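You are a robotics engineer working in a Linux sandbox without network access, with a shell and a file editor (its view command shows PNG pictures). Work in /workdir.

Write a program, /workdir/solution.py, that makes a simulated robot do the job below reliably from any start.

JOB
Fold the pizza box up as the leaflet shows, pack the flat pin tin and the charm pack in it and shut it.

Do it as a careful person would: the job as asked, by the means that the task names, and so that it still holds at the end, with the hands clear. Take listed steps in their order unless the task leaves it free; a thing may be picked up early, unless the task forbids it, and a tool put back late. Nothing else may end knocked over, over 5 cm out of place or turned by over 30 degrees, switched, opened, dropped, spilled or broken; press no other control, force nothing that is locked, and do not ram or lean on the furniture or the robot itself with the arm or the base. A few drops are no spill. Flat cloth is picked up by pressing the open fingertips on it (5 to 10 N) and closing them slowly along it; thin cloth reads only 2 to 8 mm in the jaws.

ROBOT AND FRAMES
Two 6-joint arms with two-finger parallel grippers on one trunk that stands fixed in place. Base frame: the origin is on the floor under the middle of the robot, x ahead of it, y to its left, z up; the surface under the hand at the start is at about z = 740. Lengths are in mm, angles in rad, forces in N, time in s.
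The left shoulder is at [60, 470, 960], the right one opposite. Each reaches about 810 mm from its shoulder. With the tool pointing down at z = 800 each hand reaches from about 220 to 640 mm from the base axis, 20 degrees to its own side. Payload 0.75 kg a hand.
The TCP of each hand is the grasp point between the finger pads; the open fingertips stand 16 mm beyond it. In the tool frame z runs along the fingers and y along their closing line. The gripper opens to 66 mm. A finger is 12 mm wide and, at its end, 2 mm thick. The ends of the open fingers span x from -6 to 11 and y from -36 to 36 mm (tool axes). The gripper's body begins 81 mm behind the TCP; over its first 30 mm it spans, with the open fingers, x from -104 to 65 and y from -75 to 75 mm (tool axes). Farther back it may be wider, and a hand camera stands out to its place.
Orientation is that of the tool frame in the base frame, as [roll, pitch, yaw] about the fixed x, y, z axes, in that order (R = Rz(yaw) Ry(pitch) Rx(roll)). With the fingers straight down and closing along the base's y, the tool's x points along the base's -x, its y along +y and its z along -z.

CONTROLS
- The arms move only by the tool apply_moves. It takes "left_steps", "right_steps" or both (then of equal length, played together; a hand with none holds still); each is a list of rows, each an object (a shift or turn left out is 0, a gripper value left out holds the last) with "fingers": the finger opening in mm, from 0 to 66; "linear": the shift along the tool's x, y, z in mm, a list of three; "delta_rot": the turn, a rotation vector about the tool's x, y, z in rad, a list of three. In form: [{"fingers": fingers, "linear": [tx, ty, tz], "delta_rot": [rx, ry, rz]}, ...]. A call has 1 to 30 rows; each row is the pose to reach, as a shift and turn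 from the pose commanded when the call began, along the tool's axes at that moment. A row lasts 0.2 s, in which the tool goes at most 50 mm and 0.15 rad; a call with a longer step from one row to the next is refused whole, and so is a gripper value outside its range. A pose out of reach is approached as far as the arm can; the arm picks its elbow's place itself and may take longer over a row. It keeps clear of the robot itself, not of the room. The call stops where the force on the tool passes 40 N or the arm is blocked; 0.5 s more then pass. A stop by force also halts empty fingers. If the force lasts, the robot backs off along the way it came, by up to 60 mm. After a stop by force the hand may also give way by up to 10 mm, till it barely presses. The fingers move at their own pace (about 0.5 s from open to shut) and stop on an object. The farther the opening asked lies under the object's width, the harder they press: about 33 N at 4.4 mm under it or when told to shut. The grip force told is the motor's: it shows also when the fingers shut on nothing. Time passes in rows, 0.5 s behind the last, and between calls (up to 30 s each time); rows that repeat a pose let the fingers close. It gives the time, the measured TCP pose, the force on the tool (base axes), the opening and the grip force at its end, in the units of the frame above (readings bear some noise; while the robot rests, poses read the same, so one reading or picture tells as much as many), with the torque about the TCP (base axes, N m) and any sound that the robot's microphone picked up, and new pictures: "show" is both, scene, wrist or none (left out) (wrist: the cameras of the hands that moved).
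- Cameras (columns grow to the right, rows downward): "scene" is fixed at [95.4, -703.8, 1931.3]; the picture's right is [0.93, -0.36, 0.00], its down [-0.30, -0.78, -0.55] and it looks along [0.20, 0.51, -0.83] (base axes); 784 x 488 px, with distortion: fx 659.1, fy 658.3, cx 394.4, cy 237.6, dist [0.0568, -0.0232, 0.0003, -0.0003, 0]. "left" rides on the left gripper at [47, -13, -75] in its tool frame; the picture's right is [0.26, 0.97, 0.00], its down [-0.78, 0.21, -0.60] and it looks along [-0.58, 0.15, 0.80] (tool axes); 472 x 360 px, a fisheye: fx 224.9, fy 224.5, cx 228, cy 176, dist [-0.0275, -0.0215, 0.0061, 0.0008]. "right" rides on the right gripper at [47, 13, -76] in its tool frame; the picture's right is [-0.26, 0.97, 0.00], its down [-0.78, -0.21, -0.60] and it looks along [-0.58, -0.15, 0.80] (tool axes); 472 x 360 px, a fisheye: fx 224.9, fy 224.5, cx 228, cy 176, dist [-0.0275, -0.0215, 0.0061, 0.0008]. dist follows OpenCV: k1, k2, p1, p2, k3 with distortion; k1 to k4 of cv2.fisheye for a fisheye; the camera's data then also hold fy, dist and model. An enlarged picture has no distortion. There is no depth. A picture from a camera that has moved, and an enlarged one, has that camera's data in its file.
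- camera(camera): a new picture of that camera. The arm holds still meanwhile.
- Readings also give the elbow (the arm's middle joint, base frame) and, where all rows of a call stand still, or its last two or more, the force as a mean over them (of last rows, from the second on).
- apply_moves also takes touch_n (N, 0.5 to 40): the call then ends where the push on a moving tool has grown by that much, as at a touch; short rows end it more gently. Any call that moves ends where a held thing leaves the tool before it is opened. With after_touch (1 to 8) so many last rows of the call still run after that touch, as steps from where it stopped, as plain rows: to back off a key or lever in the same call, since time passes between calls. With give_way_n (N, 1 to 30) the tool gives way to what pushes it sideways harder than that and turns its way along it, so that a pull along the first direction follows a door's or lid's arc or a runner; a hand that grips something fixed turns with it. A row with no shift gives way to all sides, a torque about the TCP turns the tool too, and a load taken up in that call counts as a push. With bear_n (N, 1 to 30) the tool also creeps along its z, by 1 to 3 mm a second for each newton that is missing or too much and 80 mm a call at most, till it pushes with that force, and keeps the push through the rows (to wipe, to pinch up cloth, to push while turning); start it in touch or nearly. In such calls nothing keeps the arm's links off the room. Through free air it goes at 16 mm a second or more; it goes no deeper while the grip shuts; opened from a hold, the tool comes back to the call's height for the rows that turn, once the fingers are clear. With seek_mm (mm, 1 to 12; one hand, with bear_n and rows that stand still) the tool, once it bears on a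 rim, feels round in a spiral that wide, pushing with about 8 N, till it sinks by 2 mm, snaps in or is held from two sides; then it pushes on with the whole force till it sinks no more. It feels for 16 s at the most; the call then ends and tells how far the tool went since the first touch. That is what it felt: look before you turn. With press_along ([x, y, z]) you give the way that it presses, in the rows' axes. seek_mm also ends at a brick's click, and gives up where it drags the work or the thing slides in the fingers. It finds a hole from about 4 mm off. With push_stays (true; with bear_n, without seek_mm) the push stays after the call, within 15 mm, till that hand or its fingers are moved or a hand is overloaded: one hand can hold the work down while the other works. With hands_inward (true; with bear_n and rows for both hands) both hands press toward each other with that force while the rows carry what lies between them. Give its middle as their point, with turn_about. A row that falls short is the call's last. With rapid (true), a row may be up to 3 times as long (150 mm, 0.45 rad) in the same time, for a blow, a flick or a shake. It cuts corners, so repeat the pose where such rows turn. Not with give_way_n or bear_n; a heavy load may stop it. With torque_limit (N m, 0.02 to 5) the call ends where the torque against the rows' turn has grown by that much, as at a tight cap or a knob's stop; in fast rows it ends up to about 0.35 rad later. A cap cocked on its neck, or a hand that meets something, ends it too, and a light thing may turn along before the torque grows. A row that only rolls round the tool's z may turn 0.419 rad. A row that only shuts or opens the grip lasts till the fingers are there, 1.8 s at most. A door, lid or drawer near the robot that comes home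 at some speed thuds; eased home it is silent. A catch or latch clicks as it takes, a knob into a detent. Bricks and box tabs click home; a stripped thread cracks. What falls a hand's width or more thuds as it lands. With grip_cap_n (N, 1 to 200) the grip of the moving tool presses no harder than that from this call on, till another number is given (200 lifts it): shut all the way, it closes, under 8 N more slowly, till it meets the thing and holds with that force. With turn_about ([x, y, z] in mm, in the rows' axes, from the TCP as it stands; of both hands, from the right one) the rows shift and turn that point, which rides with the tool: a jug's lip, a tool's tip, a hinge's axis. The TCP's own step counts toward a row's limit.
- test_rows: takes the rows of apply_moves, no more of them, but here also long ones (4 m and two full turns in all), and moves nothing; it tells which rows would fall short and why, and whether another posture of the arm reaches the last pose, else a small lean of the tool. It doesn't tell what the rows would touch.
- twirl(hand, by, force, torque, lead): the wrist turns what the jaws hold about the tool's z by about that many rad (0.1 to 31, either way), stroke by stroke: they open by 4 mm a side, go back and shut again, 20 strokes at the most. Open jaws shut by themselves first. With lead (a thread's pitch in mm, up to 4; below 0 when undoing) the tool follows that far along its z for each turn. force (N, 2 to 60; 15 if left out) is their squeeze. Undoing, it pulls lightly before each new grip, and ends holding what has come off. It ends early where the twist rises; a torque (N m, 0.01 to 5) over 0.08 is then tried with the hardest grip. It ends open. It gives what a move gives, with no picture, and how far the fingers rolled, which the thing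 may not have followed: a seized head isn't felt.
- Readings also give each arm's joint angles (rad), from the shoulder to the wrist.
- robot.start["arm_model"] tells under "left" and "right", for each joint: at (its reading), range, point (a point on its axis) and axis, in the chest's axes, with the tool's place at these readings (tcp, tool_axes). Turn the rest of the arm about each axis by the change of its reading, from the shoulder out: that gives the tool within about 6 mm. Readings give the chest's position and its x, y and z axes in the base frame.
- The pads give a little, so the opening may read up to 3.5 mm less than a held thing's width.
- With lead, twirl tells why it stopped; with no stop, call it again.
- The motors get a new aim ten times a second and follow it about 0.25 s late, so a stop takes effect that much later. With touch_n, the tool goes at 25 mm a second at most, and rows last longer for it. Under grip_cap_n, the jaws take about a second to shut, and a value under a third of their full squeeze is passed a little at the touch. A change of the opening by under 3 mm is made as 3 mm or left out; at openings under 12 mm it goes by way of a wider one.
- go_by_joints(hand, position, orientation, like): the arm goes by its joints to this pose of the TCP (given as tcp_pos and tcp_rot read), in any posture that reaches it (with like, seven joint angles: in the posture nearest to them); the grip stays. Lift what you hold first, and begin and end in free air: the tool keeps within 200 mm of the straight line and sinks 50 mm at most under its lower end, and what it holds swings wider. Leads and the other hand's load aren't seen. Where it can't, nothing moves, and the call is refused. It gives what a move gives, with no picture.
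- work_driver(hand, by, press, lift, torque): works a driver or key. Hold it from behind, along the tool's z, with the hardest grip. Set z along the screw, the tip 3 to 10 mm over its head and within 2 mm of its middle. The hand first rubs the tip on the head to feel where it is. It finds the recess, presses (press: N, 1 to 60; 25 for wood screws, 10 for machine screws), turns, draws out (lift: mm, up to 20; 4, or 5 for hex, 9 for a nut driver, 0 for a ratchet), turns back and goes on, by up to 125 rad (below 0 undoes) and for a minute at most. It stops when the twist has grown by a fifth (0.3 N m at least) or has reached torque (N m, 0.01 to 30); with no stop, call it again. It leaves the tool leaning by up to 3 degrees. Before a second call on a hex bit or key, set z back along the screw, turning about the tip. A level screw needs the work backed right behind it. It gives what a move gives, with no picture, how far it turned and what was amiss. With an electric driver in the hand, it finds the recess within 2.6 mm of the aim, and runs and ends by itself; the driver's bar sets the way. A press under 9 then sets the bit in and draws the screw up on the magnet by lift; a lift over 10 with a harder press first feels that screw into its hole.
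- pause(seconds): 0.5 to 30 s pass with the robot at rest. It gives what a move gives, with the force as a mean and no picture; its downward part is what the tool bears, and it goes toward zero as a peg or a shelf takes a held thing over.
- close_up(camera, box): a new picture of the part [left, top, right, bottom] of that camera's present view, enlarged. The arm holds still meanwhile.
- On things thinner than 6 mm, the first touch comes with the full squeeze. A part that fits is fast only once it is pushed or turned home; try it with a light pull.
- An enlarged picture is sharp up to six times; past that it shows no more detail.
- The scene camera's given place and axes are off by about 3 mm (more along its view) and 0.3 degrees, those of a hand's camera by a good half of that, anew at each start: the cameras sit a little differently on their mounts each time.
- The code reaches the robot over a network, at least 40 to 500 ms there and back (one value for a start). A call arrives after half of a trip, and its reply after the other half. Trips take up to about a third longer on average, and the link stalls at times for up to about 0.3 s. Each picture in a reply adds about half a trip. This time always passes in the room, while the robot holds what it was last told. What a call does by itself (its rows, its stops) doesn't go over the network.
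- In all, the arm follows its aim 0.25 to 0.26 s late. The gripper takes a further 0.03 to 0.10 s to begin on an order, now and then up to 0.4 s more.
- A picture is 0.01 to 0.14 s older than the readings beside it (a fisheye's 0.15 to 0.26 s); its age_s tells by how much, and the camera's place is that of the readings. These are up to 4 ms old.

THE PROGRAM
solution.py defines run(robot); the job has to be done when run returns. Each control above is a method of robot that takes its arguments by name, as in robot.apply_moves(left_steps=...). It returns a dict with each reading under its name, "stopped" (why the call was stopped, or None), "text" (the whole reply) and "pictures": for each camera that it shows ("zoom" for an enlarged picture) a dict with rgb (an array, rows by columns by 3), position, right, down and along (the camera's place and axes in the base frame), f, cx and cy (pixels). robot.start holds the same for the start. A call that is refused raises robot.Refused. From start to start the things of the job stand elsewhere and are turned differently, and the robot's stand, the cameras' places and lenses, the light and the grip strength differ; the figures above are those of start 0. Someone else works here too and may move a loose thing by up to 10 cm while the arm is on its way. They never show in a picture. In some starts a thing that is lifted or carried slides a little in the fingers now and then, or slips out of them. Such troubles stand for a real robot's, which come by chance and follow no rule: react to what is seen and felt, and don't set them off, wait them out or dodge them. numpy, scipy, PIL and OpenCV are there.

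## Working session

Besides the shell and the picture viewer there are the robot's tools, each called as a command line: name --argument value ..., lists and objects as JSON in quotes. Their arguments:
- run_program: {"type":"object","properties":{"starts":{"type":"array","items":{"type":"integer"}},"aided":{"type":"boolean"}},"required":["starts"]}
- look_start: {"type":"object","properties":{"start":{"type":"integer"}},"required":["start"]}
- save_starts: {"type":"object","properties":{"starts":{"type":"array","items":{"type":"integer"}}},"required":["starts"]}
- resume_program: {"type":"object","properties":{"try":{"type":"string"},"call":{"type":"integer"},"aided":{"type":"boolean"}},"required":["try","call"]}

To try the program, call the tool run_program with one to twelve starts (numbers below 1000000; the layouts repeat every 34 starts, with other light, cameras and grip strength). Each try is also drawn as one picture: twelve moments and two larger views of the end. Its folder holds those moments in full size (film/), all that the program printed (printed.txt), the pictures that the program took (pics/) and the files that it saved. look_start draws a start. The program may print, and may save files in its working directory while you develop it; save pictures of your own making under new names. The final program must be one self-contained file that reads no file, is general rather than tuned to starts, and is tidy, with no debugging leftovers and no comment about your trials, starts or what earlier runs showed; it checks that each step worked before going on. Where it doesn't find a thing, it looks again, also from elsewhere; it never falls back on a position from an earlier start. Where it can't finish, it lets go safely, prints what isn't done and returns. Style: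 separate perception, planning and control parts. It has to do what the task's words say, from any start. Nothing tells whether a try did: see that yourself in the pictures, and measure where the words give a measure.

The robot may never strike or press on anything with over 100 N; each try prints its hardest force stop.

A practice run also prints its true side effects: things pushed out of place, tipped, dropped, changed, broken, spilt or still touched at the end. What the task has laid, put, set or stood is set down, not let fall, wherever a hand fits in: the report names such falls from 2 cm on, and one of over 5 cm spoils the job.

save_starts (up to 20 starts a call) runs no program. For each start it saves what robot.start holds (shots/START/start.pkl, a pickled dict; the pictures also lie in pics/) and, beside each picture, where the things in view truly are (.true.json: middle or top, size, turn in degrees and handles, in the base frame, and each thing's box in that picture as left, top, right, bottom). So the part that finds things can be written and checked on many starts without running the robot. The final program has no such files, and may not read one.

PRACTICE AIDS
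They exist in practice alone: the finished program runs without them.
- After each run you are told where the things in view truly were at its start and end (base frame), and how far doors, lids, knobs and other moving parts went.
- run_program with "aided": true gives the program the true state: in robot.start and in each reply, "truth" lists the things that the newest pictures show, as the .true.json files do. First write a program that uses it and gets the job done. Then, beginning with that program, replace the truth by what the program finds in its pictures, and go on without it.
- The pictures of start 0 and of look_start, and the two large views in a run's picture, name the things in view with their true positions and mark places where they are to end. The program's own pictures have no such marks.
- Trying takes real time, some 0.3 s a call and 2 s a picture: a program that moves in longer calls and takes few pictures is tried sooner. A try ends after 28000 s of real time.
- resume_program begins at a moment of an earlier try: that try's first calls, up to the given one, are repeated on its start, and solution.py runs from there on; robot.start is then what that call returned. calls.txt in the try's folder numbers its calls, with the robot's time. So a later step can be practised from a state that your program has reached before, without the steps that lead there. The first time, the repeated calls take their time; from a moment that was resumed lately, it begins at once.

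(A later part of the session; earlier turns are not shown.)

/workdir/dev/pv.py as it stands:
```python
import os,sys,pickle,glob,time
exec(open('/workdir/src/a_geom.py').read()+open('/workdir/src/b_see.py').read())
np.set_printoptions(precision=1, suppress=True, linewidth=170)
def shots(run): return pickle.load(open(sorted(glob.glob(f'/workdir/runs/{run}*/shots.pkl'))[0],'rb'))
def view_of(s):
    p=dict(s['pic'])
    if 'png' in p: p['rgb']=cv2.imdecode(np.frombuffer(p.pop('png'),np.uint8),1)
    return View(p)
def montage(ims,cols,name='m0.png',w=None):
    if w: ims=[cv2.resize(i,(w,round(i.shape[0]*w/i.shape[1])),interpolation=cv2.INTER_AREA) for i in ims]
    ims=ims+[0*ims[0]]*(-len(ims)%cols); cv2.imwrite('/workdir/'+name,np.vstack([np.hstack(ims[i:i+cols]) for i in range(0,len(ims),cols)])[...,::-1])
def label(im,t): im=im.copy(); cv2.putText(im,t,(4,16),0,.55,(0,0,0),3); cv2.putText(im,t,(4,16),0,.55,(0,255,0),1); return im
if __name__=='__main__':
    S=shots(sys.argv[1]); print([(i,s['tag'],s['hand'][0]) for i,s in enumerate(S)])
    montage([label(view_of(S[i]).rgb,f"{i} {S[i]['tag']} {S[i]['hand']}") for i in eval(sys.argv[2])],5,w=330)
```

```bash
cd /workdir && cat src/c_ctl.py && cat mk.sh fin.sh sm.sh seg.sh lg.sh
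```

```text
# ======================================================================== control

class Stopped(Exception):
    """A manoeuvre did not go as planned; it may be tried again."""


class Step:
    """A place in the box's frame for the working point of a hand to go to. What is left out stays as it is.

    R: the tool's axes; push: the force to exert; point: the working point in the tool frame; pace: mm for each row;
    wait: rows to stand still after it.
    """

    def __init__(self, at=None, R=None, push=None, fingers=None, point=None, pace=40., wait=0):
        self.at, self.R, self.push, self.fingers, self.point = at, R, push, fingers, point
        self.pace, self.wait = pace, wait

    def moved(self, shift, pace=40.):
        return Step(self.at + shift, self.R, None, self.fingers, self.point, pace)


class Arm:
    """Leads a point of one hand along true places, and aims past them by what sag, friction and a push take away."""
    SAG = vec(0, -2.3, -.1, 0, .3, 0), vec(0, 57.8, 21.9, 108, 55, -148)
    FRICTION = vec(2.7, 5, 6.1, 2.7, 5, 3.8), vec(.2, .585, .5, .23, .1, .06)
    STIFFNESS = vec(250, 260, 500, 55, 100, 30)

    def __init__(self, name, world, reply):
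        self.name, self.world, self.chain = name, world, world.chains[name]
        self.toward = Y if name == 'left' else -Y
        self.point, self.push, self.fingers = vec(5, 0, FINGER_END), np.zeros(3), 66.
        self.way, self.trim = np.zeros(6), np.zeros((2, 6))
        self.read(reply)
        self.command, self.goal, self.lost = self.reading, self.q, True

    def read(self, reply):
        name = self.name
        if name + '_tcp_pos' in reply:
            self.reading = vec(*reply[name + '_tcp_pos']), Rotation.from_euler('xyz', reply[name + '_tcp_rot']).as_matrix()
            self.q = self.chain.inverse(*self.reading, np.delete(reply[name + '_joint angles'], 2) * self.chain.mirror)
            self.opening, self.force = reply[name + '_opening'], vec(*reply[name + '_wrist_force'])

    def pose(self, q=None):
        """The true place of the working point and the tool's true axes."""
        p, R = self.world.into_box(*self.world.tool(self.name, self.q if q is None else q))
        return p + R @ self.point, R

    def aim(self):
        return self.pose(self.goal)

    def miss(self):
        return self.pose()[0] - self.aim()[0]

    def joints(self, p, R, near):
        o, B = self.world.box()
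        return self.world.readings(self.name, o + B @ p, B @ R, near)

    def levers(self, q, point, push):
        return self.chain.levers(q, point, self.world.box()[1] @ push)

    def band(self, q, point, push):
        """The middle and the half width of the band in which each joint comes to rest off its command."""
        bend = self.SAG[1] * self.chain.weight_levers(q) - 1000 * self.levers(q, point, push) / self.STIFFNESS
        return (self.SAG[0] + bend) / 1000, (self.FRICTION[0] + self.FRICTION[1] * np.abs(bend)) / 1000

    def reaches(self, steps, wrist_bend=.15):
        """Whether the arm gets through these steps with room to spare in all joints, and with elbow and wrist well bent."""
        now = (*self.aim(), self.point, np.zeros(3))
        for step in steps:
            at, R, point, push = now = [old if new is None else new
                                        for old, new in zip(now, (step.at, step.R, step.point, step.push))]
            q = self.joints(at - R @ point, R, None)
            middle, half = self.band(q, point, push)
            straight = q[2] < .73 or q[4] * np.sin(max(abs(q[3]), np.pi / 2)) < wrist_bend
            if straight or (q - middle - half < Chain.LOW + .05).any() or (q - middle + half > Chain.HIGH - .02).any():
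                return False
        return True

    def shares(self):
        return np.array([1 + self.way, 1 - self.way]) / 2

    def rows(self, steps):
        """The commanded poses and openings for these steps, one for each row."""
        rows, last = [], self.command
        for step in steps:
            self.point = self.point if step.point is None else step.point
            (p0, R0), f0 = self.aim(), self.push
            p1, R1, f1 = (old if new is None else np.asarray(new, float)
                          for old, new in ((p0, step.at), (R0, step.R), (f0, step.push)))
            self.fingers = self.fingers if step.fingers is None else step.fingers
            swing = rotvec(R0.T @ R1)
            count = int(max(norm(p1 - p0) / step.pace, norm(swing) / min(.13, step.pace / 150), norm(f1 - f0) / 4)) + 1
            for share in np.arange(1, count + 1) / count:
                R = R0 @ turn(swing * share)
                q = self.joints(p0 + (p1 - p0) * share - R @ self.point, R, self.goal)
                self.way = np.clip(self.way + (q - self.goal) / .002, -1, 1)
                self.goal, self.push = q, f0 + (f1 - f0) * share
                middle, half = self.band(q, self.point, self.push)
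                pose = self.chain.forward(q - middle + self.way * half - (self.shares() * self.trim).sum(0))[:2]
                rows += self.bridge(last, *pose, self.fingers)
                last = pose
            rows += [(*last, self.fingers)] * step.wait
        return rows

    @staticmethod
    def bridge(last, p, R, fingers):
        """As many rows as it takes to get from one commanded pose to another."""
        swing = rotvec(last[1].T @ R)
        count = int(max(norm(p - last[0]) / 48, norm(swing) / .145)) + 1
        return [(last[0] + (p - last[0]) * k / count, last[1] @ turn(swing * k / count), fingers) for k in range(1, count + 1)]

    def relative(self, rows):
        p0, R0 = self.command
        return [dict(linear=((p - p0) @ R0).tolist(), delta_rot=rotvec(R0.T @ R).tolist(), fingers=float(f)) for p, R, f in rows]

    def halted(self, for_good):
        """After a stop the robot commands the pose that it has, with an allowance for sag."""
        self.command = self.chain.forward(self.q - .73 * self.band(self.q, self.point, np.zeros(3))[0])[:2]
        self.lost = True
        if for_good:
            self.goal, self.push = self.q, np.zeros(3)

    def learn(self):
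        """Notes, after a free move, by how much each joint missed on its present way."""
        if not self.lost:
            self.trim = np.clip(self.trim + .4 * self.shares() * (self.q - self.goal), -.006, .006)


class Rig:
    """The robot: plays steps with one hand or both and takes pictures."""
    MOST_ROWS = 30

    def __init__(self, robot, world):
        self.robot, self.world, self.clicks = robot, world, 0
        self.arms = [Arm(name, world, robot.start) for name in ('left', 'right')]
        self.last = self.arms[0]

    def call(self, control, **arguments):
        try:
            reply = getattr(self.robot, control)(**arguments)
        except self.robot.Refused as refusal:
            raise Stopped(f'a call was refused: {refusal}')
        self.clicks += reply['text'].partition('heard:')[2].count('click')
        for arm in self.arms:
            arm.read(reply)
        return reply

    def play(self, plans, carrying=False, **options):
        """Plays each arm's steps, all at once. Card that slides out from between the jaws is no reason to stop."""
        rows, self.last = {arm: arm.rows(steps) for arm, steps in plans.items()}, next(iter(plans))
        while rows:
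            length = max(map(len, rows.values()))
            rows = {arm: r + r[-1:] * (length - len(r)) for arm, r in rows.items()}
            done = min(length, self.MOST_ROWS)
            reply = self.call('apply_moves', **{arm.name + '_steps': arm.relative(r[:done]) for arm, r in rows.items()}, **options)
            if reply['stopped']:
                rows = {arm: rows.get(arm, [(*arm.command, arm.fingers)] * length) for arm in self.arms}
                slid = re.search(r'row (\d+).*held thing left', reply['stopped'])
                if carrying or not slid:
                    self.halt(reply['stopped'])
                for arm in self.arms:
                    arm.halted(for_good=False)
                done = min(int(slid[1]), done) - 1
            elif 'out of reach' in reply['text']:
                for arm in rows:
                    arm.halted(for_good=True)
                raise Stopped('a pose was out of reach')
            else:
                for arm, r in rows.items():
                    arm.command = r[done - 1][:2]
            rows = {arm: arm.bridge(arm.command, *r[done]) + r[done + 1:] for arm, r in rows.items() if r[done:]}
        if any(arm.push[2] < -21 and arm.force[2] < 8 for arm in self.arms):
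            self.halt('a hand has ceased to press')

    def halt(self, why):
        for arm in self.arms:
            arm.halted(for_good=True)
        raise Stopped(why)

    def move(self, arm, *steps, **options):
        self.play({arm: steps}, **options)

    def go(self, arm, step, over=100.):
        """Takes a hand to a step's place in free air: up, across at that height or higher, and down."""
        arm.point = vec(5, 0, FINGER_END)
        at, steps = arm.aim()[0], []
        if arm.push.any():
            steps += [Step(push=np.zeros(3)), Step(at + 15 * Z, pace=8)]
        if at[2] < over:
            steps.append(Step(at + max(over - at[2], 15) * Z, pace=25))
        if arm.goal[4] < 0:
            self.move(arm, *steps, Step(wait=1))
            self.sync(arm, 30)
            steps = []
        end = arm.joints(step.at - step.R @ step.point, step.R, arm.goal)
        if abs(end[5] - arm.goal[5]) > 1.5:
            # The shortest turn might take the wrist past the end of its range.
            steps.append(Step(np.maximum((at + step.at) / 2, (-np.inf, -np.inf, over)), arm.pose((arm.goal + end) / 2)[1]))
        if step.at[2] < over:
            steps.append(step.moved((over - step.at[2]) * Z))
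        self.move(arm, *steps, step.moved(0, 25 if step.at[2] < over else 40))
        if norm(arm.miss()) > 18 and not arm.lost:
            self.halt('a hand did not get to its place')
        arm.learn()

    def insist(self, arm, most, beyond=0.):
        """Pushes harder, up to that force, till the hand has got to its aim or that far beyond it."""
        along = unit(arm.push)
        give = 1000 * (arm.levers(arm.q, arm.point, along) ** 2 / arm.STIFFNESS).sum()
        while beyond - arm.miss() @ along > .8 and norm(arm.push) < most - .01:
            force = norm(arm.push) + np.clip((beyond - arm.miss() @ along) / give, 2, 6)
            self.move(arm, Step(push=along * min(force, most), wait=1))

    def sync(self, arm, lift=15.):
        """Makes the commanded pose known exactly, and bends the wrist the usual way, by going to a pose just above the present one."""
        p, R = arm.reading[0] + lift * Z, arm.reading[1]
        posture = np.insert(arm.chain.inverse(p, R) * arm.chain.mirror, 2, 0)
        self.call('go_by_joints', hand=arm.name, position=p.tolist(), like=posture.tolist(),
                  orientation=Rotation.from_matrix(R).as_euler('xyz').tolist())
        arm.command, arm.goal, arm.push, arm.lost = (p, R), arm.q, np.zeros(3), False
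        middle, half = arm.band(arm.q, arm.point, arm.push)
        arm.way = np.clip((arm.chain.inverse(p, R, arm.q) - arm.q + middle) / half, -1, 1)

    def picture(self, name):
        return View(self.call('camera', camera=name)['pictures'][name])
#!/bin/sh
# mk.sh FIRST LAST [RUN STATE]
cd /workdir; S=""; if [ -n "$3" ]; then python3 st.py $3 $4; S=dev/state.py; fi
cat src/a_geom.py src/b_see.py src/c_ctl.py src/d_plan.py dev/dbg.py $S dev/aid.py > solution.py; echo "FIRST,LAST='$1','$2'" >> solution.py; python3 -m py_compile solution.py
#!/bin/sh
cd /workdir; cat src/a_geom.py src/b_see.py src/c_ctl.py src/d_plan.py > solution.py; python3 -m py_compile solution.py; md5sum solution.py
#!/bin/sh
# sm.sh RUN : notable lines
for d in /workdir/runs/$1*; do echo "## $(basename $d)"; python3 - $d/log.txt <<'PY'
import sys,re
for l in open(sys.argv[1]):
    l=l.rstrip(); m=re.search(r' q([\d.]+)(?: h([\d.]+))?',l); e=re.search(r'E \[([^]]*)\]',l)
    if m and ' calibrate ' in l: pass
    elif m:
        E=[abs(float(x)) for x in e[1].split()] if e else [0,0,0]
        big=[x for x in re.findall(r'[a-z][a-z ]+[+-]?=-?\d+\([+-]\d+\)',l) if not re.search(r"ear.=-",x) and abs(int(x[x.index('(')+1:-1]))>5]
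        if float(m[1])<.55 or (m[2] and float(m[2])<.53) or max(E[:2])>3.5 or E[2]>1.2 or 'MORE' in l or (big and m[2]): print((l[:e.end()] if e else l),*big)
    elif l.startswith(('PRINT','{','<run','Assert')) or re.match(r'\w+Error',l): print(l[:230 if l[0]=='{' else 150])
    elif l.startswith('== state'): last=l
print(last)
PY
done
#!/bin/sh
# seg.sh RUN FROM TO
d=$(ls -d /workdir/runs/$1* | head -1)
awk -v a=$2 -v b=$3 '{ if (match($0,/#[0-9]+/)) n=substr($0,RSTART+1,RLENGTH-1)+0; if (n>=a && n<=b) print substr($0,1,170) }' $d/log.txt
#!/bin/sh
# lg.sh RUN [all]
d=$(ls -d /workdir/runs/$1* | head -1)
if [ -n "$2" ]; then cut -c1-170 $d/log.txt; else grep -v -E '^#[0-9]+ [lr] (go|hold|park)' $d/log.txt | grep -v -E 'T \[[^]]*\] [-0-9.]+ $' | cut -c1-170; fi
```

```bash
cd /workdir && sed -n 150,486p src/b_see.py
```

```text
    """A picture redrawn as seen from straight above, true for what lies at one height."""

    def __init__(self, view, pose, height, low, high, step):
        self.origin, self.step = vec(*low, height), step
        x, y = np.mgrid[low[0]:high[0]:step, low[1]:high[1]:step]
        uv = view.project(np.dstack([x, y, np.full(x.shape, height)]), pose)
        self.rgb, self.light, self.clear = (sample(image, uv) for image in (view.rgb, view.light, view.clear))

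    def seek(self, image, mask, points, normals, degrees, signed):
        """The score, place and turn at which the points best lie on edges of an image, which rises (if signed) along the normals."""
        power, slope = 1 if signed else 2, np.dstack(np.gradient(cv2.GaussianBlur(image, (0, 0), .8))) @ (1, 1j)
        edges = np.tanh(np.abs(slope) / .015) * np.exp(1j * power * np.angle(slope)) * cv2.erode(np.float32(mask), np.ones((5, 5)))
        edges, radius, found = np.float32([edges.real, edges.imag]), int(norm(points, axis=1).max() / self.step) + 5, []
        for yaw in rad(degrees):
            i, j = np.rint(radius + (points @ rot_z(yaw).T)[:, :2] / self.step).astype(int).T
            shape, angle = np.zeros((2, 2 * radius + 1, 2 * radius + 1)), power * (np.arctan2(normals[:, 1], normals[:, 0]) + yaw)
            shape[:, i, j] = np.cos(angle), np.sin(angle)
            score = sum(cv2.filter2D(e, -1, cv2.GaussianBlur(s, (0, 0), .75 * power), borderType=cv2.BORDER_CONSTANT)
                        for e, s in zip(edges, shape))
            k = np.unravel_index(score.argmax(), score.shape)
            found.append((score[k] / len(points), self.origin + vec(*k, 0) * self.step, yaw))
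        return max(found, key=lambda f: f[0])


def find_box(view, pose, folds, near):
    """The x, y and turn of the box, which lies within an arm's reach of a place; None if it is not seen."""
    eye, top = pose[0] - near, Overhead(view, pose, TABLE, (150, -600), (750, 500), 2.)
    marks = MARKS.seen_from(eye, folds)
    points, ahead = (eye + (p - eye) * eye[2] / (eye[2] - p[:, 2:]) for p in (marks.a, marks.a + marks.along))
    score, place, yaw = top.seek(top.light, top.clear, points, np.cross(Z, ahead - points), range(-45, 46, 3), False)
    return vec(place[0], place[1], yaw) if score > .2 and norm(place - near) < 260 else None


def find_things(view, pose):
    """The middle of the top and the axes of each thing that a picture shows, found by the borders of its coloured stripes."""
    top, found = Overhead(view, pose, TABLE + 22, (200, -200), (720, 540), 1.5), {}
    colours, shown = np.log(top.rgb + np.float32(10)), top.rgb.max(2) > 40
    # Only edges near cool colours count: the table, the board and the card are warm.
    cool = np.clip(cv2.blur(colours[..., 2] - colours[..., 0], (3, 3)) / .15 + 1, 0, 1) * cv2.erode(np.uint8(shown), np.ones((5, 5)))
    cool = cv2.dilate(cool, np.ones((11, 11))) * shown
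    for thing in THINGS:
        corners = np.array([[(-1, a, 0), (1, a, 0), (1, b, 0), (-1, b, 0)] for a, b in thing.stripes]) * (thing.length / 2, 1, 1)
        points, normals = np.array([(point, np.cross(Z, q - p)) for c in corners for p, q in zip(c, np.roll(c, -1, 0))
                                    for point in np.linspace(p, q, int(norm(q - p) / 2.5))[1:-1]]).swapaxes(0, 1)
        score, place, yaw = top.seek(colours @ thing.colour, cool, points, normals, range(0, 180, 4), True)
        found[thing] = score, place, rot_z(yaw)
    return {thing: (place, axes) for thing, (score, place, axes) in found.items()
            if score > .64 and all(score >= s for s, p, _ in found.values() if norm(p - place) < 40)}


class Match:
    """How well the box's marks lie on edges, in the pictures of one or more fits."""
    GOOD, CHANCE = .52, .38

    def __init__(self, *fits):
        self.fits = [fit for fit in fits if len(fit.hits) > 60]

    def share(self, crease='base'):
        """The share of all marks, or of those that a crease moves, that lie on edges; none if too few are in sight to tell."""
        moved = np.array([BOX.carries(crease, panel) for panel in BOX.names])
        hits = [hit for fit in self.fits for hit in fit.hits[moved[fit.panels]]]
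        return max(np.mean(hits), .01) if len(hits) > 10 else 0.

    def confirms(self, *creases):
        return any(fit.hits.mean() > self.GOOD for fit in self.fits) and all(self.share(crease) > self.GOOD for crease in creases)

    def merit(self):
        return sum(max((fit.hits - self.CHANCE).sum(), 0) for fit in self.fits)


class Fit:
    """Finds the place of a camera in the box's frame, and the box's folds, from the box's marks in its picture.

    A change is a shift of the camera, a turn about it and a change of each fold.
    """

    def __init__(self, view, pose, folds, covariance):
        self.view, self.start, self.prior = view, (pose, folds), np.linalg.inv(covariance)
        self.change, self.information = np.zeros(len(covariance)), np.zeros_like(covariance)
        self.hits, self.panels = np.zeros(0, bool), np.zeros(0, int)

    def measure(self, span):
        """For each mark: how well it fits at each offset across its line, its offset for each change, and its panel."""
        view, ((eye, axes), folds) = self.view, self.start
        pose = eye + self.change[:3], turn(self.change[3:6]) @ axes
        m = MARKS.seen_from(pose[0], {name: folds[name] + d for name, d in zip(BOX.parent, self.change[6:])})
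        uv = view.project(m.a, pose)
        tangent = view.project(m.a + m.along, pose) - uv
        scale = norm(tangent, axis=1) + 1e-9
        normal = tangent[:, ::-1] * (1, -1) / scale[:, None]

        def offset(points):
            return ((view.project(points, pose) - uv) * normal).sum(1)
        normal *= np.where(offset(m.a + m.across) < 0, -1, 1)[:, None]
        offsets = np.arange(-span - 8, span + 8.1, .5)
        light, clear = 0, (((m.a - pose[0]) @ pose[1][:, 2] > 20) & (scale > .25))[:, None]
        for k in range(-2, 3):
            grid = (uv + tangent * k)[:, None] + normal[:, None] * offsets[:, None]
            light, clear = light + sample(view.light, grid) / 5, clear * sample(view.clear, grid)
        slope = 2 * gaussian_filter1d(light, 1.6, axis=1, order=1)
        slope = np.float32(np.tanh((slope - gaussian_filter1d(slope, 8, axis=1)) / np.where(m.lying, .04, .08)[:, None]) * clear)
        rows, columns = np.mgrid[:len(uv), 16:len(offsets) - 16]

        def slope_at(shift):
            return sample(slope, np.dstack([columns + 2 * shift[:, None], rows]))
        width = offset(m.b)
        dark = np.where((m.kind == MARKS.RIM) & (width <= 0), 0, np.clip(width, 2, 8))
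        first, second = (slope_at((np.maximum(width, 0) + k * dark) / 2) for k in (-1, 1))
        score = np.where((m.lying | (m.kind == MARKS.LINE))[:, None], np.where(dark[:, None] > 0, .7 * (second - first), first),
                         (np.abs(slope_at(0 * width)) + np.abs(slope_at(width))) / 2) * np.minimum(scale, 1)[:, None]
        gradient = np.stack([offset(m.a + e * .1) * 10 for e in (X, Y, Z)], 1)
        jacobian = np.c_[-gradient, np.cross(gradient, m.a - pose[0]), np.einsum('nki,ni->nk', m.motion, gradient)]
        seen = clear[:, len(offsets) // 2] > .5 if span < 5 else np.abs(score).max(1) > 0
        return offsets[16:-16], score[seen], jacobian[seen], m.panel[seen]

    def search(self, span, rng):
        """Draws changes, keeps the best and draws again round them."""
        offsets, score, J, _ = self.measure(span)
        if len(J) < 20:
            return
        score, rows = np.maximum(score, 0) ** 1.5, np.arange(len(J))
        basis = np.linalg.cholesky(np.linalg.inv(self.prior / 2.5 + J.T @ J / len(J) * 12 / span ** 2))
        basis = basis @ np.linalg.svd(J @ basis, full_matrices=False)[2][:8].T
        mean, spread, J = np.zeros(8), np.eye(8), J @ basis
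        for i in range(10):
            draws = mean + rng.standard_normal((600 if i else 5000, 8)) @ np.linalg.cholesky(spread).T
            draws[0] = mean
            soft = gaussian_filter1d(score, np.clip(np.sqrt(((J @ spread) * J).sum(1).mean()) / 2, .5, 4), axis=1)
            soft[:, [0, -1]] = 0
            where = np.clip(np.rint((draws @ J.T + span) * 2), 0, len(offsets) - 1).astype(int)
            changes = self.change + draws @ basis.T
            best = draws[np.argsort(.4 * ((changes @ self.prior) * changes).sum(1) - soft[rows, where].sum(1))[:25]]
            mean = best.mean(0) if i else best[0]
            spread = .8 * (best - mean).T @ (best - mean) / len(best) + .2 * spread
        self.change = self.change + basis @ mean

    def refine(self):
        offsets, score, J, self.panels = self.measure(3)
        miss, height = peaks(score, offsets)
        weight = .25 * height * (height > .08) / (1 + (miss / .8) ** 2)
        self.information, self.hits = J.T @ (J * weight[:, None]), (height > .08) & (np.abs(miss) < 1)
        self.change = self.change + np.linalg.solve(self.information + self.prior, J.T @ (weight * miss) - self.prior @ self.change)

    def run(self, rng, scatter):
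        self.change = scatter * rng.multivariate_normal(self.change, np.linalg.inv(self.prior))
        J = self.measure(3)[2]
        if len(J) > 40:
            span = int(np.clip(4 * np.sqrt((np.linalg.solve(self.prior, J.T) * J.T).sum(0).mean()), 12, 40))
            while span > 3:
                self.search(span, rng)
                span //= 3
            for _ in range(6):
                self.refine()
        return self


class World:
    """A Kalman filter for the box's place and for how each hand truly stands against its readings.

    An arm's numbers: six joint offsets, three for bending under weight, a shift and a tilt of its foot, and a shift
    and a turn of its camera on the mount. The box's numbers: x, y and its turn about z.
    """
    ARM_SPREAD = np.r_[rad([1, .6, .6, 2.7, 2.3, 3.8, .5, 1.5, 3]), 7, 5, 5, rad([.3, .3]), 1.6, 1.6, 1.7, rad([.17] * 3)]
    PICTURE_SPREAD = np.r_[.4, .4, .4, rad([.1, .1, .1])]
    MOUNTS = {'right': (vec(48, 12.5, -75.8), np.array([[-.256, .9667, 0], [-.7757, -.2054, -.5967], [-.5768, -.1528, .8025]]).T),
              'left': (vec(48, -12.5, -75.8), np.array([[.256, .9667, 0], [-.7757, .2054, -.5967], [-.5768, .1528, .8025]]).T)}
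    # Cuts through a finger: its ends along the tool's x, its thickness and the cut's place along z.
    FINGER = [(2, 9, 2.5, 16), (-11, 20, 23, -34), (-12, 21, 32, -39), (-14, 22, 34, -50), (-18, 24, 32, -72)]
    PARTS = {'left': slice(0, 20), 'right': slice(20, 40), 'box': slice(40, 43), 'folds': slice(43, None)}

    def __init__(self):
        self.chains = {name: Chain(name) for name in self.MOUNTS}
        self.P = np.diag(np.r_[self.ARM_SPREAD, self.ARM_SPREAD, 100, 100, 1, [.01] * len(BOX.parent)] ** 2)
        self.x, self.fast, self.rng = np.zeros(len(self.P)), set(), np.random.default_rng(0)
        for name, chain in self.chains.items():
            self.x[self.PARTS[name].start + 6] = rad(.4)
            for y in (0, chain.shoulder[1] / 2):
                q = chain.inverse(vec(400, y, 800), frame(-Z, Y))
                H = self.slopes(lambda x: self.tool(name, q, x))[:3]
                self.update(H, np.eye(3) / 7 ** 2, chain.forward(q)[0] - self.tool(name, q)[0])

    def state(self):
        return self.x.copy(), self.P.copy()

    def restore(self, state):
        self.x, self.P = (a.copy() for a in state)

    def update(self, H, information, miss):
        gain = self.P @ H.T @ np.linalg.solve(information @ H @ self.P @ H.T + np.eye(len(H)), information)
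        self.x = self.x + gain @ miss
        self.P = self.P - gain @ H @ self.P
        self.P = (self.P + self.P.T) / 2

    def slopes(self, pose_of):
        """How a pose shifts and turns with each number of the filter."""
        p, R = pose_of(self.x)
        moved = [pose_of(self.x + e) for e in np.eye(len(self.x)) * 1e-5]
        return np.array([np.r_[a - p, rotvec(A @ R.T)] for a, A in moved]).T / 1e-5

    def joint_errors(self, name, q, e):
        levers = self.chains[name].weight_levers(q)
        return e[:6] + vec(0, e[6], e[7], 0, e[8], 0) * levers

    def tool(self, name, q, x=None):
        """The true pose of a tool at these joint readings."""
        e, chain = (self.x if x is None else x)[self.PARTS[name]], self.chains[name]
        p, R = chain.forward(q + self.joint_errors(name, q, e))[:2]
        tilt = turn(np.r_[e[12:14], 0])
        return chain.shoulder + e[9:12] + tilt @ (p - chain.shoulder), tilt @ R

    def readings(self, name, p, R, near=None):
        """The joint readings at which a tool truly has this pose."""
        e, chain = self.x[self.PARTS[name]], self.chains[name]
        tilt = turn(np.r_[e[12:14], 0])
        q = chain.inverse(chain.shoulder + (p - chain.shoulder - e[9:12]) @ tilt, tilt.T @ R, near)
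        return q - self.joint_errors(name, q, e)

    def box(self, x=None):
        e = (self.x if x is None else x)[self.PARTS['box']]
        return vec(e[0], e[1], TABLE), rot_z(e[2])

    def camera(self, name, q, x=None):
        """The true pose of a hand's camera."""
        e, (p, R) = (self.x if x is None else x)[self.PARTS[name]], self.tool(name, q, x)
        place, axes = self.MOUNTS[name]
        return p + R @ (place + e[14:17]), R @ turn(e[17:20]) @ axes

    def into_box(self, p, R, x=None):
        o, B = self.box(x)
        return (p - o) @ B, B.T @ R

    def camera_in_box(self, name, q, x=None):
        return self.into_box(*self.camera(name, q, x), x)

    def set_box(self, place, spread):
        part = self.PARTS['box']
        self.x[part], self.P[part], self.P[:, part] = place, 0, 0
        self.loosen_box(*spread)

    def loosen_box(self, shift, degrees, about=(0, 0)):
        part, swing = self.PARTS['box'], vec(about[1], -about[0], 1) * rad(degrees)
        self.P[part, part] += np.diag([shift, shift, 0]) ** 2 + np.outer(swing, swing)

    def folds(self):
        return dict(zip(BOX.parent, self.x[self.PARTS['folds']]))

    def set_folds(self, folds, spread):
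        for name, fold in folds.items():
            i = self.PARTS['folds'].start + list(BOX.parent).index(name)
            self.x[i], self.P[i], self.P[:, i] = fold, 0, 0
            self.P[i, i] = spread ** 2

    def fasten(self, folds):
        self.set_folds(folds, .5)
        self.fast |= set(folds)

    def loosen_folds(self, degrees):
        part = self.PARTS['folds']
        self.P[part, part] += np.diag([degrees * (1 if abs(fold) > 3 else .2) * (name not in self.fast)
                                       for name, fold in self.folds().items()]) ** 2

    def feel(self, name, q, point, height):
        """Learns from a point of the tool that rests at a known height."""
        def place(x=None):
            p, R = self.tool(name, q, x)
            return p + R @ point, R
        miss = height - place()[0][2:]
        if abs(miss[0]) < 4:
            self.update(self.slopes(place)[2:3], np.eye(1) / .25 ** 2, miss)

    def see_fingers(self, name, view, opening):
        """Finds the camera's shift on its mount from the outlines of the open fingers."""
        far = 1 if name == 'left' else -1
        lines = [(s, a, b) for s in (1, -1) for a, b in (((2.5, 0, 15.6), (7.5, 0, 15.6)), ((10.5, 4.25, 11), (14.9, 12.7, -10)))]
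        lines.append((far, (-.9, 0, 10), (-9.5, 0, -30)))
        points = np.array([np.linspace(a, b, 8) * (1, s, 1) + Y * s * opening / 2 for s, a, b in lines])
        along = np.repeat([unit(p[-1] - p[0]) for p in points], 8, 0)
        points, (place, axes), shift = points.reshape(-1, 3), self.MOUNTS[name], np.zeros(3)
        grey = view.rgb.astype(np.float32).mean(2)
        for span, tolerance in ((9, 4), (7, 1.5), (4, .5), (2.5, .5)):
            uv = view.project(points, (place + shift, axes))
            normal = (view.project(points + along * .1, (place + shift, axes)) - uv)[:, ::-1] * (1, -1)
            normal /= norm(normal, axis=1)[:, None]
            offsets = np.arange(-span, span + .1, .25)
            profile = sample(grey, uv[:, None] + normal[:, None] * offsets[:, None])
            miss, height = peaks(np.abs(gaussian_filter1d(profile, 3, axis=1, order=1)), offsets)
            J = np.stack([((view.project(points, (place + shift + e * .1, axes)) - uv) * normal).sum(1) * 10
                          for e in (X, Y, Z)], 1)
            weight = (height > 2) / (1 + (miss / tolerance) ** 2)
            shift += np.linalg.solve(J.T @ (J * weight[:, None]) + np.eye(3) * .1, J.T @ (weight * miss) - shift * .1)
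        if weight.mean() > .6:
            H = np.eye(len(self.x))[self.PARTS[name]][14:17]
            self.update(H, np.eye(3) / .5 ** 2, shift - H @ self.x)

    def hide_fingers(self, name, view, opening):
        for s in (1, -1):
            for part in (self.FINGER[:2], self.FINGER[1:]):
                corners = [(x, s * (y + opening / 2), z) for *ends, thick, z in part for x in ends for y in (0, thick)]
                view.hide(np.array(corners), self.MOUNTS[name])

    def see_box(self, name, q, view, scatter=0.):
        """Fits the box to a hand's picture and, if it fits, learns from it. Gives the fit."""
        H = np.r_[self.slopes(lambda x: self.camera_in_box(name, q, x)), np.eye(len(self.x))[self.PARTS['folds']]]
        noise = np.diag(np.r_[self.PICTURE_SPREAD, [.2] * len(BOX.parent)] ** 2)
        fit = Fit(view, self.camera_in_box(name, q), self.folds(), H @ self.P @ H.T + noise).run(self.rng, scatter)
        if Match(fit).confirms():
            own = fit.information + np.eye(len(H)) * 1e-6
            self.update(H, np.linalg.inv(np.linalg.inv(own) + noise), np.linalg.solve(own, (own + fit.prior) @ fit.change))
        return fit

    def follow_box(self, sights, expected=(), spread=4., doubted=()):
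        """Fits the box with the expected folds to sights of it, each a hand's name, its joint readings and its picture.

        Where marks are missing, it tries whether the box has slid or a doubted crease stands otherwise. Gives the match.
        """
        before = self.state()

        def attempt(slid, folds=None, spread=spread):
            self.restore(before)
            self.loosen_box(slid, slid / 3)
            self.loosen_folds(.7 * spread * bool(folds))
            self.set_folds(folds or dict(expected), spread)
            match = Match(*[self.see_box(*sight, .6 * (slid > 0)) for sight in sights])
            return SimpleNamespace(slid=slid, folds=folds or {}, match=match, after=self.state(),
                                   merit=match.merit() - .7 * slid - 6 * bool(folds))
        best = plain = attempt(0)
        for slid, enough in ((5, .64), (5, .58), (12, .55), (12, .52), (12, .5)):
            if 0 < best.match.share() < enough:
                best = max(best, attempt(slid), key=lambda a: a.merit)
        for crease in (name for name in doubted if name not in self.fast):
            if 0 < best.match.share(crease) < Match.GOOD:
                other = max((attempt(best.slid if best.match.confirms() else 12, {**best.folds, **folds}, wide)
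                             for folds in BOX.rests(crease) for wide in (2.5, 7)), key=lambda a: a.merit)
                if other.merit > best.merit and other.match.share(crease) > best.match.share(crease) + .05:
                    best = other
        self.restore((best if best.match.confirms() else plain).after)
        return best.match
```

```bash
cd /workdir && ./seg.sh 134_start32 262 300 | cut -c1-260
```

```text
#262 r twist [  -0. -322.   13.] err [1.  0.8 1. ] F [-6. -4.  6.] o 1.7
#263 r twist [ -13. -381.   90.] err [-1.8  0.2 -2.2] F [-1.  1. -8.] o 23.8
#264 r go [  -0. -330.  135.] err [ 0.6 -1.3  0.4] F [ 1. -1. -5.] o 65.5
  #266 S54 twist r n440 q0.74 h0.86 T [403. -46.] 0.4 E [ 1.6  0.6 -0.5] lid=5(-1) flap=51(+1)
#267 r go [ 118. -250.   95.] err [-1.3  0.7 -2.4] F [-11.  -3.   1.] o 65.5
  #269 S55 sweep r n293 q0.73 T [403. -46.] 0.4 E [ 1.2  0.5 -0.3] 
#270 r sweep [  54. -250.    8.] err [ 6.  -3.4  3.3] F [12. -2. 13.] o 66.1
#271 r insist [  54. -250.    8.] err [ 6.1 -3.3  2. ] F [20.  1. 15.] o 66.1
#272 r insist [  54. -250.    8.] err [ 5.6 -3.4  1.9] F [11. -1. 17.] o 66.1
#273 r insist [  54. -250.    8.] err [ 0.8 -5.3 -4.6] F [11.  1. 15.] o 66.1
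#274 r sweep [ 104. -250.   94.] err [ 0.9 -0.6  0.5] F [-1. -1. -7.] o 65.5
#275 r go [  -0. -275.  135.] err [ 1.8 -0.6  3. ] F [12.  2. -1.] o 65.5
  #277 S56 sweep r n423 q0.65 h0.73 T [396. -46.] -5.9 E [ 1.  -1.6 -0.3] lid=8(+0) wing+=65(+41)
#278 l go [-20. 270. 150.] err [0.6 0.7 3.1] F [11. -7. -3.] o 65.8
#279 r go [-92. -30. 107.] err [-2.1  1.3  3.2] F [-5. -9.  1.] o 35.6
  #281 S57 take_wall r n229 q0.72 T [397. -46.] -5.9 E [ 0.7 -0.1 -0.2] wing+=65(+41)
#282 r take_wall [-92. -30.  27.] err [-3.5 -2.6 -1.5] F [1. 2. 4.] o 1.7
#283 r tow [-83. -36. 118.] err [0.7 1.  0.9] F [-1. -1. -6.] o 35.8
#284 r go [ -0. -55. 135.] err [-1.4  0.6  1.8] F [-11. -10.  -2.] o 65.8
  #286 S58 tow r n281 q0.68 T [402. -40.] 0.1 E [ 0.7  0.2 -0.5] wing+=65(+41)
#287 r go [ -20. -270.  150.] err [-3.4  1.4  1.6] F [ 9.  4. -2.] o 65.8
#288 l go [ 0. 15. 78.] err [-0.6  2.6  0.2] F [1. 1. 4.] o 49.8
  #290 S59 hold l n273 q0.80 T [402. -40.] 0.1 E [ 0.2  1.  -0.4] wing+=65(+41)
#291 l hold [ 0. 15.  3.] err [ 0.4 -1.   0.3] F [ 8. -8. 27.] o 49.8
#292 r go [-119. -250.   94.] err [-0.5  0.6 -0.8] F [2. 0. 6.] o 65.8
  #294 S60 sweep r n393 q0.71 T [402. -40.] 0.1 E [ 0.8  0.6 -0.3] wing+=65(+41)
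#295 r sweep [ -54. -250.    8.] err [-2.  -4.  -4.2] F [-13.  -4.   7.] o 66.1
#296 r sweep [-105. -250.   94.] err [ 0.2  0.1 -0.5] F [-1. -2. -9.] o 65.8
#297 r go [  -0. -275.  135.] err [ 2.  -1.   2.8] F [-10.  -2.  -1.] o 65.8
  #299 S61 sweep r n471 q0.69 h0.69 T [409. -39.] 6.2 E [-0.1 -2.5 -0.3] wing-=59(+40) wing+=65(+41)
Traceback (most recent call last):
  File "solution.py", line 1828, in run
    log('=====',name); getattr(job,name)(); keep(job,name)
                       ~~~~~~~~~~~~~~~~~^^
  File "solution.py", line 1682, in fold_lid_rim
    self.attempt('fold the wings up', lambda: self.fold(name) > 88, lambda: set_wing(name), 3)
    ~~~~~~~~~~~~^^^^^^^^^^^^^^^^^^^^^^^^^^^^^^^^^^^^^^^^^^^^^^^^^^^^^^^^^^^^^^^^^^^^^^^^^^^^^^
  File "solution.py", line 1505, in attempt
    action()
    ~~~~~~^^
  File "solution.py", line 1682, in <lambda>
    self.attempt('fold the wings up', lambda: self.fold(name) > 88, lambda: set_wing(name), 3)
                                                                            ~~~~~~~~^^^^^^
  File "solution.py", line 1674, in set_wing
    self.sweep(self.right, Crease(name, -250), 172)
    ~~~~~~~~~~^^^^^^^^^^^^^^^^^^^^^^^^^^^^^^^^^^^^^
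  File "solution.py", line 1219, in sweep
    self.review(arm, {crease.name: max(rest_after(target + beyond), min(target - 5, 86)), **splayed})
    ~~~~~~~~~~~^^^^^^^^^^^^^^^^^^^^^^^^^^^^^^^^^^^^^^^^^^^^^^^^^^^^^^^^^^^^^^^^^^^^^^^^^^^^^^^^^^^^^^
  File "solution.py", line 1011, in review
    match = self.look(*sights, expected=expected, spread=spread, doubted=made if place else ())
  File "solution.py", line 993, in look
    return self.world.follow_box(sights, **doubts)
           ~~~~~~~~~~~~~~~~~~~~~^^^^^^^^^^^^^^^^^^
  File "solution.py", line 1803, in follow
    assert BAD[0]<6,'lost'
           ^^^^^^^^
AssertionError: lost
```

```bash
cd /workdir && cat dev/ov.py && cat dev/aid.py | cut -c1-220
```

```text
"""ov.py "[(run,(i,..)),..]" [true] : overlays of follow_box"""
exec(open('/workdir/dev/pv.py').read().split("if __name__")[0])
def draw(v,w,s,t):
    im=cv2.resize(np.asarray(v.data['rgb']),None,fx=2,fy=2,interpolation=cv2.INTER_CUBIC); pose=w.camera_in_box(s['hand'],s['q']); m=MARKS.seen_from(pose[0],w.folds())
    for c in v.project(m.a,pose): cv2.circle(im,tuple(np.int32(np.clip(c*2+.5,-999,9999)*16)),20,(255,0,255),-1,cv2.LINE_AA,4)
    return label(im,t)[:600]
def world_of(s):
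    w=World(); w.x,w.P,w.fast=s['x'].copy(),s['P'].copy(),s['fast']; v=view_of(s); w.hide_fingers(s['hand'],v,s['opening']); return w,v
if __name__=='__main__':
    ims=[]
    for r,I in eval(sys.argv[1]):
        S=shots(r)
        for i in I:
            s=S[i]; w,v=world_of(s)
            if len(sys.argv)>2: w.set_box(s['pose']+S[6]['x'][40:43]-S[5]['pose'],(1.5,.5)); w.set_folds(s['angles'],1); fit=Match(w.see_box(s['hand'],s['q'],v))
            else: fit=w.follow_box([(s['hand'],s['q'],v)],**s.get('kw',{}))
            ims.append(draw(v,w,s,f"{r} {i} {s['tag']} n{sum(len(f.hits) for f in fit.fits)} q{fit.share():.2f} lid{fit.share('lid'):.2f}"))
    montage(ims,2,w=760)
def caller(): return next(f.function for f in inspect.stack(0)[2:] if f.function not in ('approach','review','look','picture','release','sight'))
def tell_err(w,things,head):
    try: pose,ang=true_state(things)
    except Exception: log(head); return None,None
    F=w.folds(); d={k:v for k,v in ang.items() if abs(v-SEEN.get(k,0))>2.5}; SEEN.update(d)
    log(head,f'T {pose[:2].round()} {deg(pose[2]):.1f} E {(w.x[40:43]-pose-getattr(w,'gauge',0))*(1,1,57.3)}',' '.join(f'{k}={v:.0f}({F[k]-v:+.0f})' for k,v in ang.items() if k in d or (abs(F[k]-v)>4.5 and tname(k) in th
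    if 'calibrate' in head and len(SHOTS)>5: w.gauge=w.x[40:43]-pose
    return pose,ang
_picture=Moves.picture
def picture(self,arm):
    things={}
    if 'truth' in self.rig.robot.start: things.update({x['name'].replace('pizza box ',''):x for x in self.rig.call('camera',camera='scene')['truth']})
    v=_picture(self,arm); things.update({x['name'].replace('pizza box ',''):x for x in self.rig.reply.get('truth') or []}); w=self.world
    SHOTS.append(dict(n=NCALL[0],tag=caller(),hand=arm.name,pic=v.data,q=arm.q,x=w.x.copy(),P=w.P.copy(),fast=set(w.fast),opening=arm.opening,truth=things,qs={b.name:b.q for b in self.rig.arms})); return v
Moves.picture=picture
_follow=World.follow_box
BAD=[0]
def follow(self,sights,**kw):
    s=SHOTS[-1]; s['x'],s['P']=self.state(); s['sights']=len(sights); name=''.join(n[0][0] for n in sights); fit=_follow(self,sights,**kw); s['kw']=kw; d=list(kw.get('doubted',())) or list(kw.get('expected',()))[:1]
    s['pose'],s['angles']=tell_err(self,s['truth'],f"  #{NCALL[0]} S{len(SHOTS)-1} {s['tag']} {name} n{sum(len(f.hits) for f in fit.fits)} q{fit.share():.2f}"+(f' h{fit.share(d[0]):.2f}' if len(d)==1 else '')+(' MORE' if
    F=self.folds()
    if not s['truth'] and d: log('     ',self.x[40:43]*(1,1,57.3),' '.join(f'{k}={v:.0f}' for k,v in F.items() if k in d or k in kw.get('expected',())))
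    if s['angles']:
        BAD[0]=BAD[0]+1 if any(abs(F[k]-v)>22 and tname(k) in s['truth'] for k,v in s['angles'].items() if k not in BOX.STRIP[1:]) else 0
        assert BAD[0]<6,'lost'
    return fit
World.follow_box=follow
_find_things=find_things
_seek=Overhead.seek
SEEKS=[]
def seek(self,*a):
    r=_seek(self,*a); SEEKS.append(r); return r
Overhead.seek=seek
def find_things(view,pose):
    r=_find_things(view,pose); T=SHOTS[-1]['truth']
    log(f'  #{NCALL[0]} S{len(SHOTS)-1} things',[round(float(d[0]),2) for d in SEEKS[-2:]],[(t.name,p.round().tolist())+(((p-T[t.name]['centre'])[:2].round(1).tolist(),round((deg(np.arctan2(R[1,0],R[0,0]))-T[t.name]['yaw
_print=print
def print(*a,**k):
    if not k: log('PRINT',*a); PRINTS.append(a); assert len(PRINTS)!=7,'troubles'
    _print(*(a if k else [str(a[0])[:110]]),**k)
PRINTS=[]
def finish(self): self.let_go(); self.rig.call('pause',seconds=10); self.look(self.sight(self.left)); log({k:round(v) for k,v in self.world.folds().items()})
Job.finish=finish
STAGES='calibrate survey fold_sides fold_ears fold_front fold_lid_rim fold_back pack_things shut finish'.split()
def run(robot):
    job=restore(robot,Job) if 'STATE' in globals() else Job(robot)
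    if 'STATE' not in globals(): job.rig.reply=robot.start
    try:
        for name in STAGES[STAGES.index(FIRST):STAGES.index(LAST)+1]:
            log('=====',name); getattr(job,name)(); keep(job,name)
    except Exception: log(traceback.format_exc()); _print(traceback.format_exc()[-70:]); save()
```

```bash
cd /workdir && python3 dev/ov.py "[('134_start32',(56,61))]"; ls -t pics | head -3
```

```text
(no output)
```

```bash
cd /workdir && grep -n "def montage" -A8 dev/pv.py | cut -c1-200; ls -la m0.png
```

```text
9:def montage(ims,cols,name='m0.png',w=None):
10-    if w: ims=[cv2.resize(i,(w,round(i.shape[0]*w/i.shape[1])),interpolation=cv2.INTER_AREA) for i in ims]
11-    ims=ims+[0*ims[0]]*(-len(ims)%cols); cv2.imwrite('/workdir/'+name,np.vstack([np.hstack(ims[i:i+cols]) for i in range(0,len(ims),cols)])[...,::-1])
12-def label(im,t): im=im.copy(); cv2.putText(im,t,(4,16),0,.55,(0,0,0),3); cv2.putText(im,t,(4,16),0,.55,(0,255,0),1); return im
13-if __name__=='__main__':
14-    S=shots(sys.argv[1]); print([(i,s['tag'],s['hand'][0]) for i,s in enumerate(S)])
15-    montage([label(view_of(S[i]).rgb,f"{i} {S[i]['tag']} {S[i]['hand']}") for i in eval(sys.argv[2])],5,w=330)
-rw-r--r-- 1 agent agent 899861 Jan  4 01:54 m0.png
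```

View /workdir/m0.png

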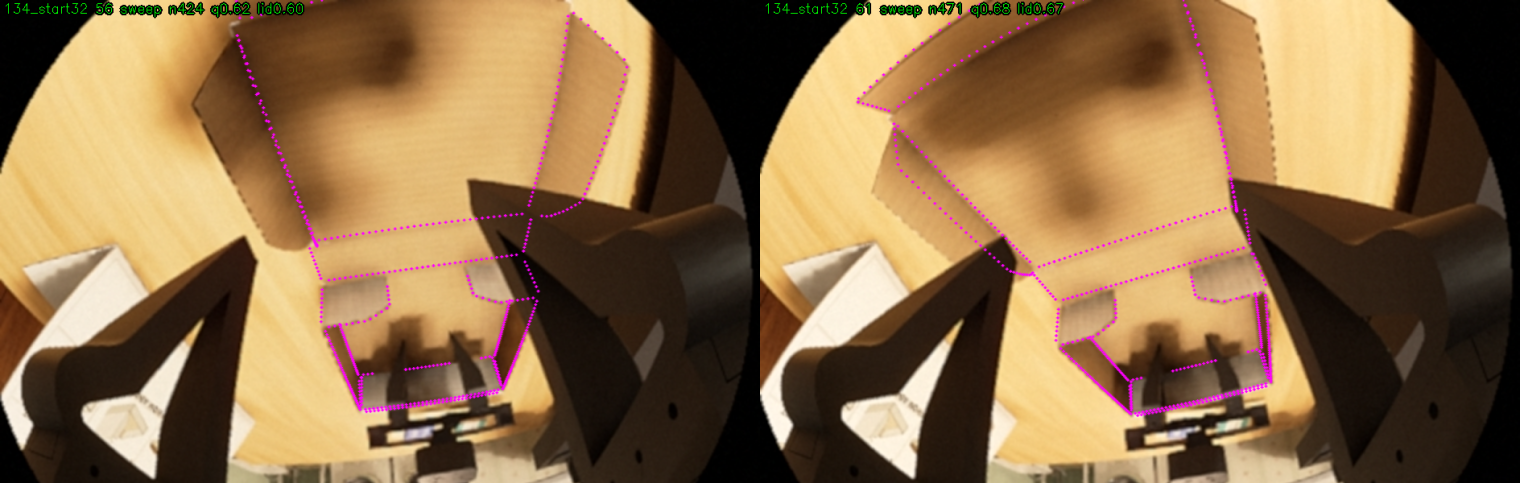

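```bash
cd /workdir && ./seg.sh 134_start36 264 312 | cut -c1-200; grep -h "raise_lid r" runs/13[04]_*/log.txt | cut -c1-150
```

```text
#264 r go [ -45. -305.  150.] err [2.8 2.3 1.4] F [10.  4. -3.] o 65.8
  #266 S55 sweep rr n946 q0.68 h0.56 MORE T [408. -49.] -0.1 E [1.8 1.7 0.4] 
== state fold_lid_rim at call 266 clock 640.0
===== fold_back
#267 l go [-0. 42. 78.] err [-0.   1.9 -0.1] F [ 3. -1.  4.] o 43.9
  #269 S56 hold l n272 q0.89 T [407. -48.] 0.1 E [0.4 1.9 0.2] flap=61(-5)
#270 l hold [-0. 42.  3.] err [ 0.8 -1.8  0. ] F [-4.  4. 22.] o 43.9
#271 r go [   0. -396.  100.] err [-1.9 -0.4  0.6] F [-4.  3.  5.] o 0.0
  #273 S57 raise_lid r n340 q0.45 T [406. -45.] 0.2 E [ 0.8 -1.4  0.1] flap=61(-5)
#274 r raise_lid [   0. -322.    3.] err [-2.8  1.3 -0.8] F [ 8. -6. -9.] o 0.0
#277 r raise_lid [   0. -104.   79.] err [-1.6  0.2 -1.9] F [-1. -4. -7.] o 0.0
#278 r raise_lid [   0. -319.   81.] err [-1.7  0.9 -1.4] F [-3.  2. -7.] o 0.0
#279 l release [-0. 42. 93.] err [ 0.5 -0.2  2. ] F [-0.  0. -6.] o 43.9
  #281 S58 raise_lid l n325 q0.79 h0.85 T [407. -76.] -0.4 E [-0.2 32.9  0.8] back wall=64(-44) lid=13(+1)
== state fold_back at call 281 clock 694.3
===== pack_things
#282 l go [-15. 331.  86.] err [ 0.3 -0.2  0. ] F [ 1. -1.  5.] o 66.0
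  #284 S59 things [0.98, 0.93] [('flat pin tin', [389.0, 284.0, 762.0], [2.0, -1.5], -1), ('charm pack', [365.0, 192.0, 762.0], [2.0, -4.5], -2)]
#285 l pack [-18. 329.  18.] err [-1.4 -0.4 -1.5] F [ 2. -2.  5.] o 66.0
#286 l pack [-18. 329.   4.] err [ 3.  -2.8  6.2] F [-5.  1. 20.] o 66.0
#287 l pack [-18. 329.  12.] err [-2.5  1.7 -1.4] F [ 6. -5. -2.] o 47.5
#288 l pack [-38.   0.   6.] err [-0.4  1.6 -0.7] F [-9. 13.  9.] o 47.5
#289 l pack [ -0.  45. 125.] err [ 0.   3.1 -1.2] F [ 12. -14.  -3.] o 66.0
  #291 S60 pack l n451 q0.76 T [405. -45.] 0.7 E [1.2 1.2 0.2] back wall=21(-0)
  #293 S61 things [0.96, 0.43] [('flat pin tin', [370.0, -42.0, 762.0], [1.5, 3.5], 1)]
#294 l go [-40. 237.  86.] err [-2.   1.8  1.4] F [ 2. -2.  5.] o 66.0
  #296 S62 things [0.7, 0.94] [('flat pin tin', [366.0, -41.0, 762.0], [-1.5, 5.0], 1), ('charm pack', [366.0, 193.0, 762.0], [2.5, -2.0], -2)]
#297 l pack [-38. 238.  18.] err [-1.2 -1.7  0.5] F [-4.  2.  9.] o 65.8
#298 l pack [-38. 238.   4.] err [ 1.2 -7.1  6.7] F [-10.   5.  19.] o 65.8
#299 l pack [-38. 238.  12.] err [0.1 0.1 0.1] F [ 6. -5. -6.] o 0.0
PRINT Trying again to pack the charm pack: the jaws missed the charm pack
#300 l back_out [-38. 238.  12.] err [0.1 0.2 0.1] F [ 4. -5. -6.] o 7.9
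#301 l go [-20. 270. 150.] err [ 1.7  1.3 -0.1] F [-9.  5. -1.] o 66.0
#303 r back_out [  -2. -321.   81.] err [-1.2  0.1 -0.3] F [-3.  2. -6.] o 7.9
#304 r back_out [  -2. -385.   96.] err [-2.1 -0.7 -1.7] F [-2.  2. -7.] o 7.9
#305 r go [ -20. -395.  150.] err [-0.7 -1.1  0.4] F [13. -1. -2.] o 66.0
  #310 S64 take_stock lr n705 q0.72 h0.62 MORE T [405. -45.] 0.7 E [ 0.4  1.8 -0.1] flap=61(-5)
#311 l go [-39. 238.  86.] err [ 1.1 -1.6 -1.5] F [ 2. -1.  5.] o 66.0
  #276 S57 raise_lid r n360 q0.57 T [401. -46.] -0.8 E [-1.3  8.5  1.4] 
  #274 S57 raise_lid r n333 q0.55 T [403. -39.] 0.3 E [-1.9 -2.2 -0.5] 
  #298 S61 raise_lid r n323 q0.60 T [404. -40.] 0.5 E [ 1.  -0.4 -0.3] 
  #272 S57 raise_lid r n329 q0.54 T [405. -43.] -0.0 E [ 0.3 -1.6 -0.6] 
  #316 S67 raise_lid r n336 q0.63 T [408. -41.] -0.7 E [-3.7  2.   0.5] 
  #270 S56 raise_lid r n357 q0.59 T [405. -40.] -0.0 E [ 3.9 20.4  1. ] 
  #288 S60 raise_lid r n335 q0.60 T [410. -44.] 0.3 E [-0.7 -1.3 -0.1] 
  #273 S57 raise_lid r n340 q0.45 T [406. -45.] 0.2 E [ 0.8 -1.4  0.1] flap=61(-5)
  #305 S66 raise_lid r n368 q0.57 T [405. -40.] 0.8 E [ 2.7 18.8  0.8] 
  #282 S58 raise_lid r n332 q0.59 T [409. -39.] 0.4 E [-3.3  3.9 -0.1] 
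```

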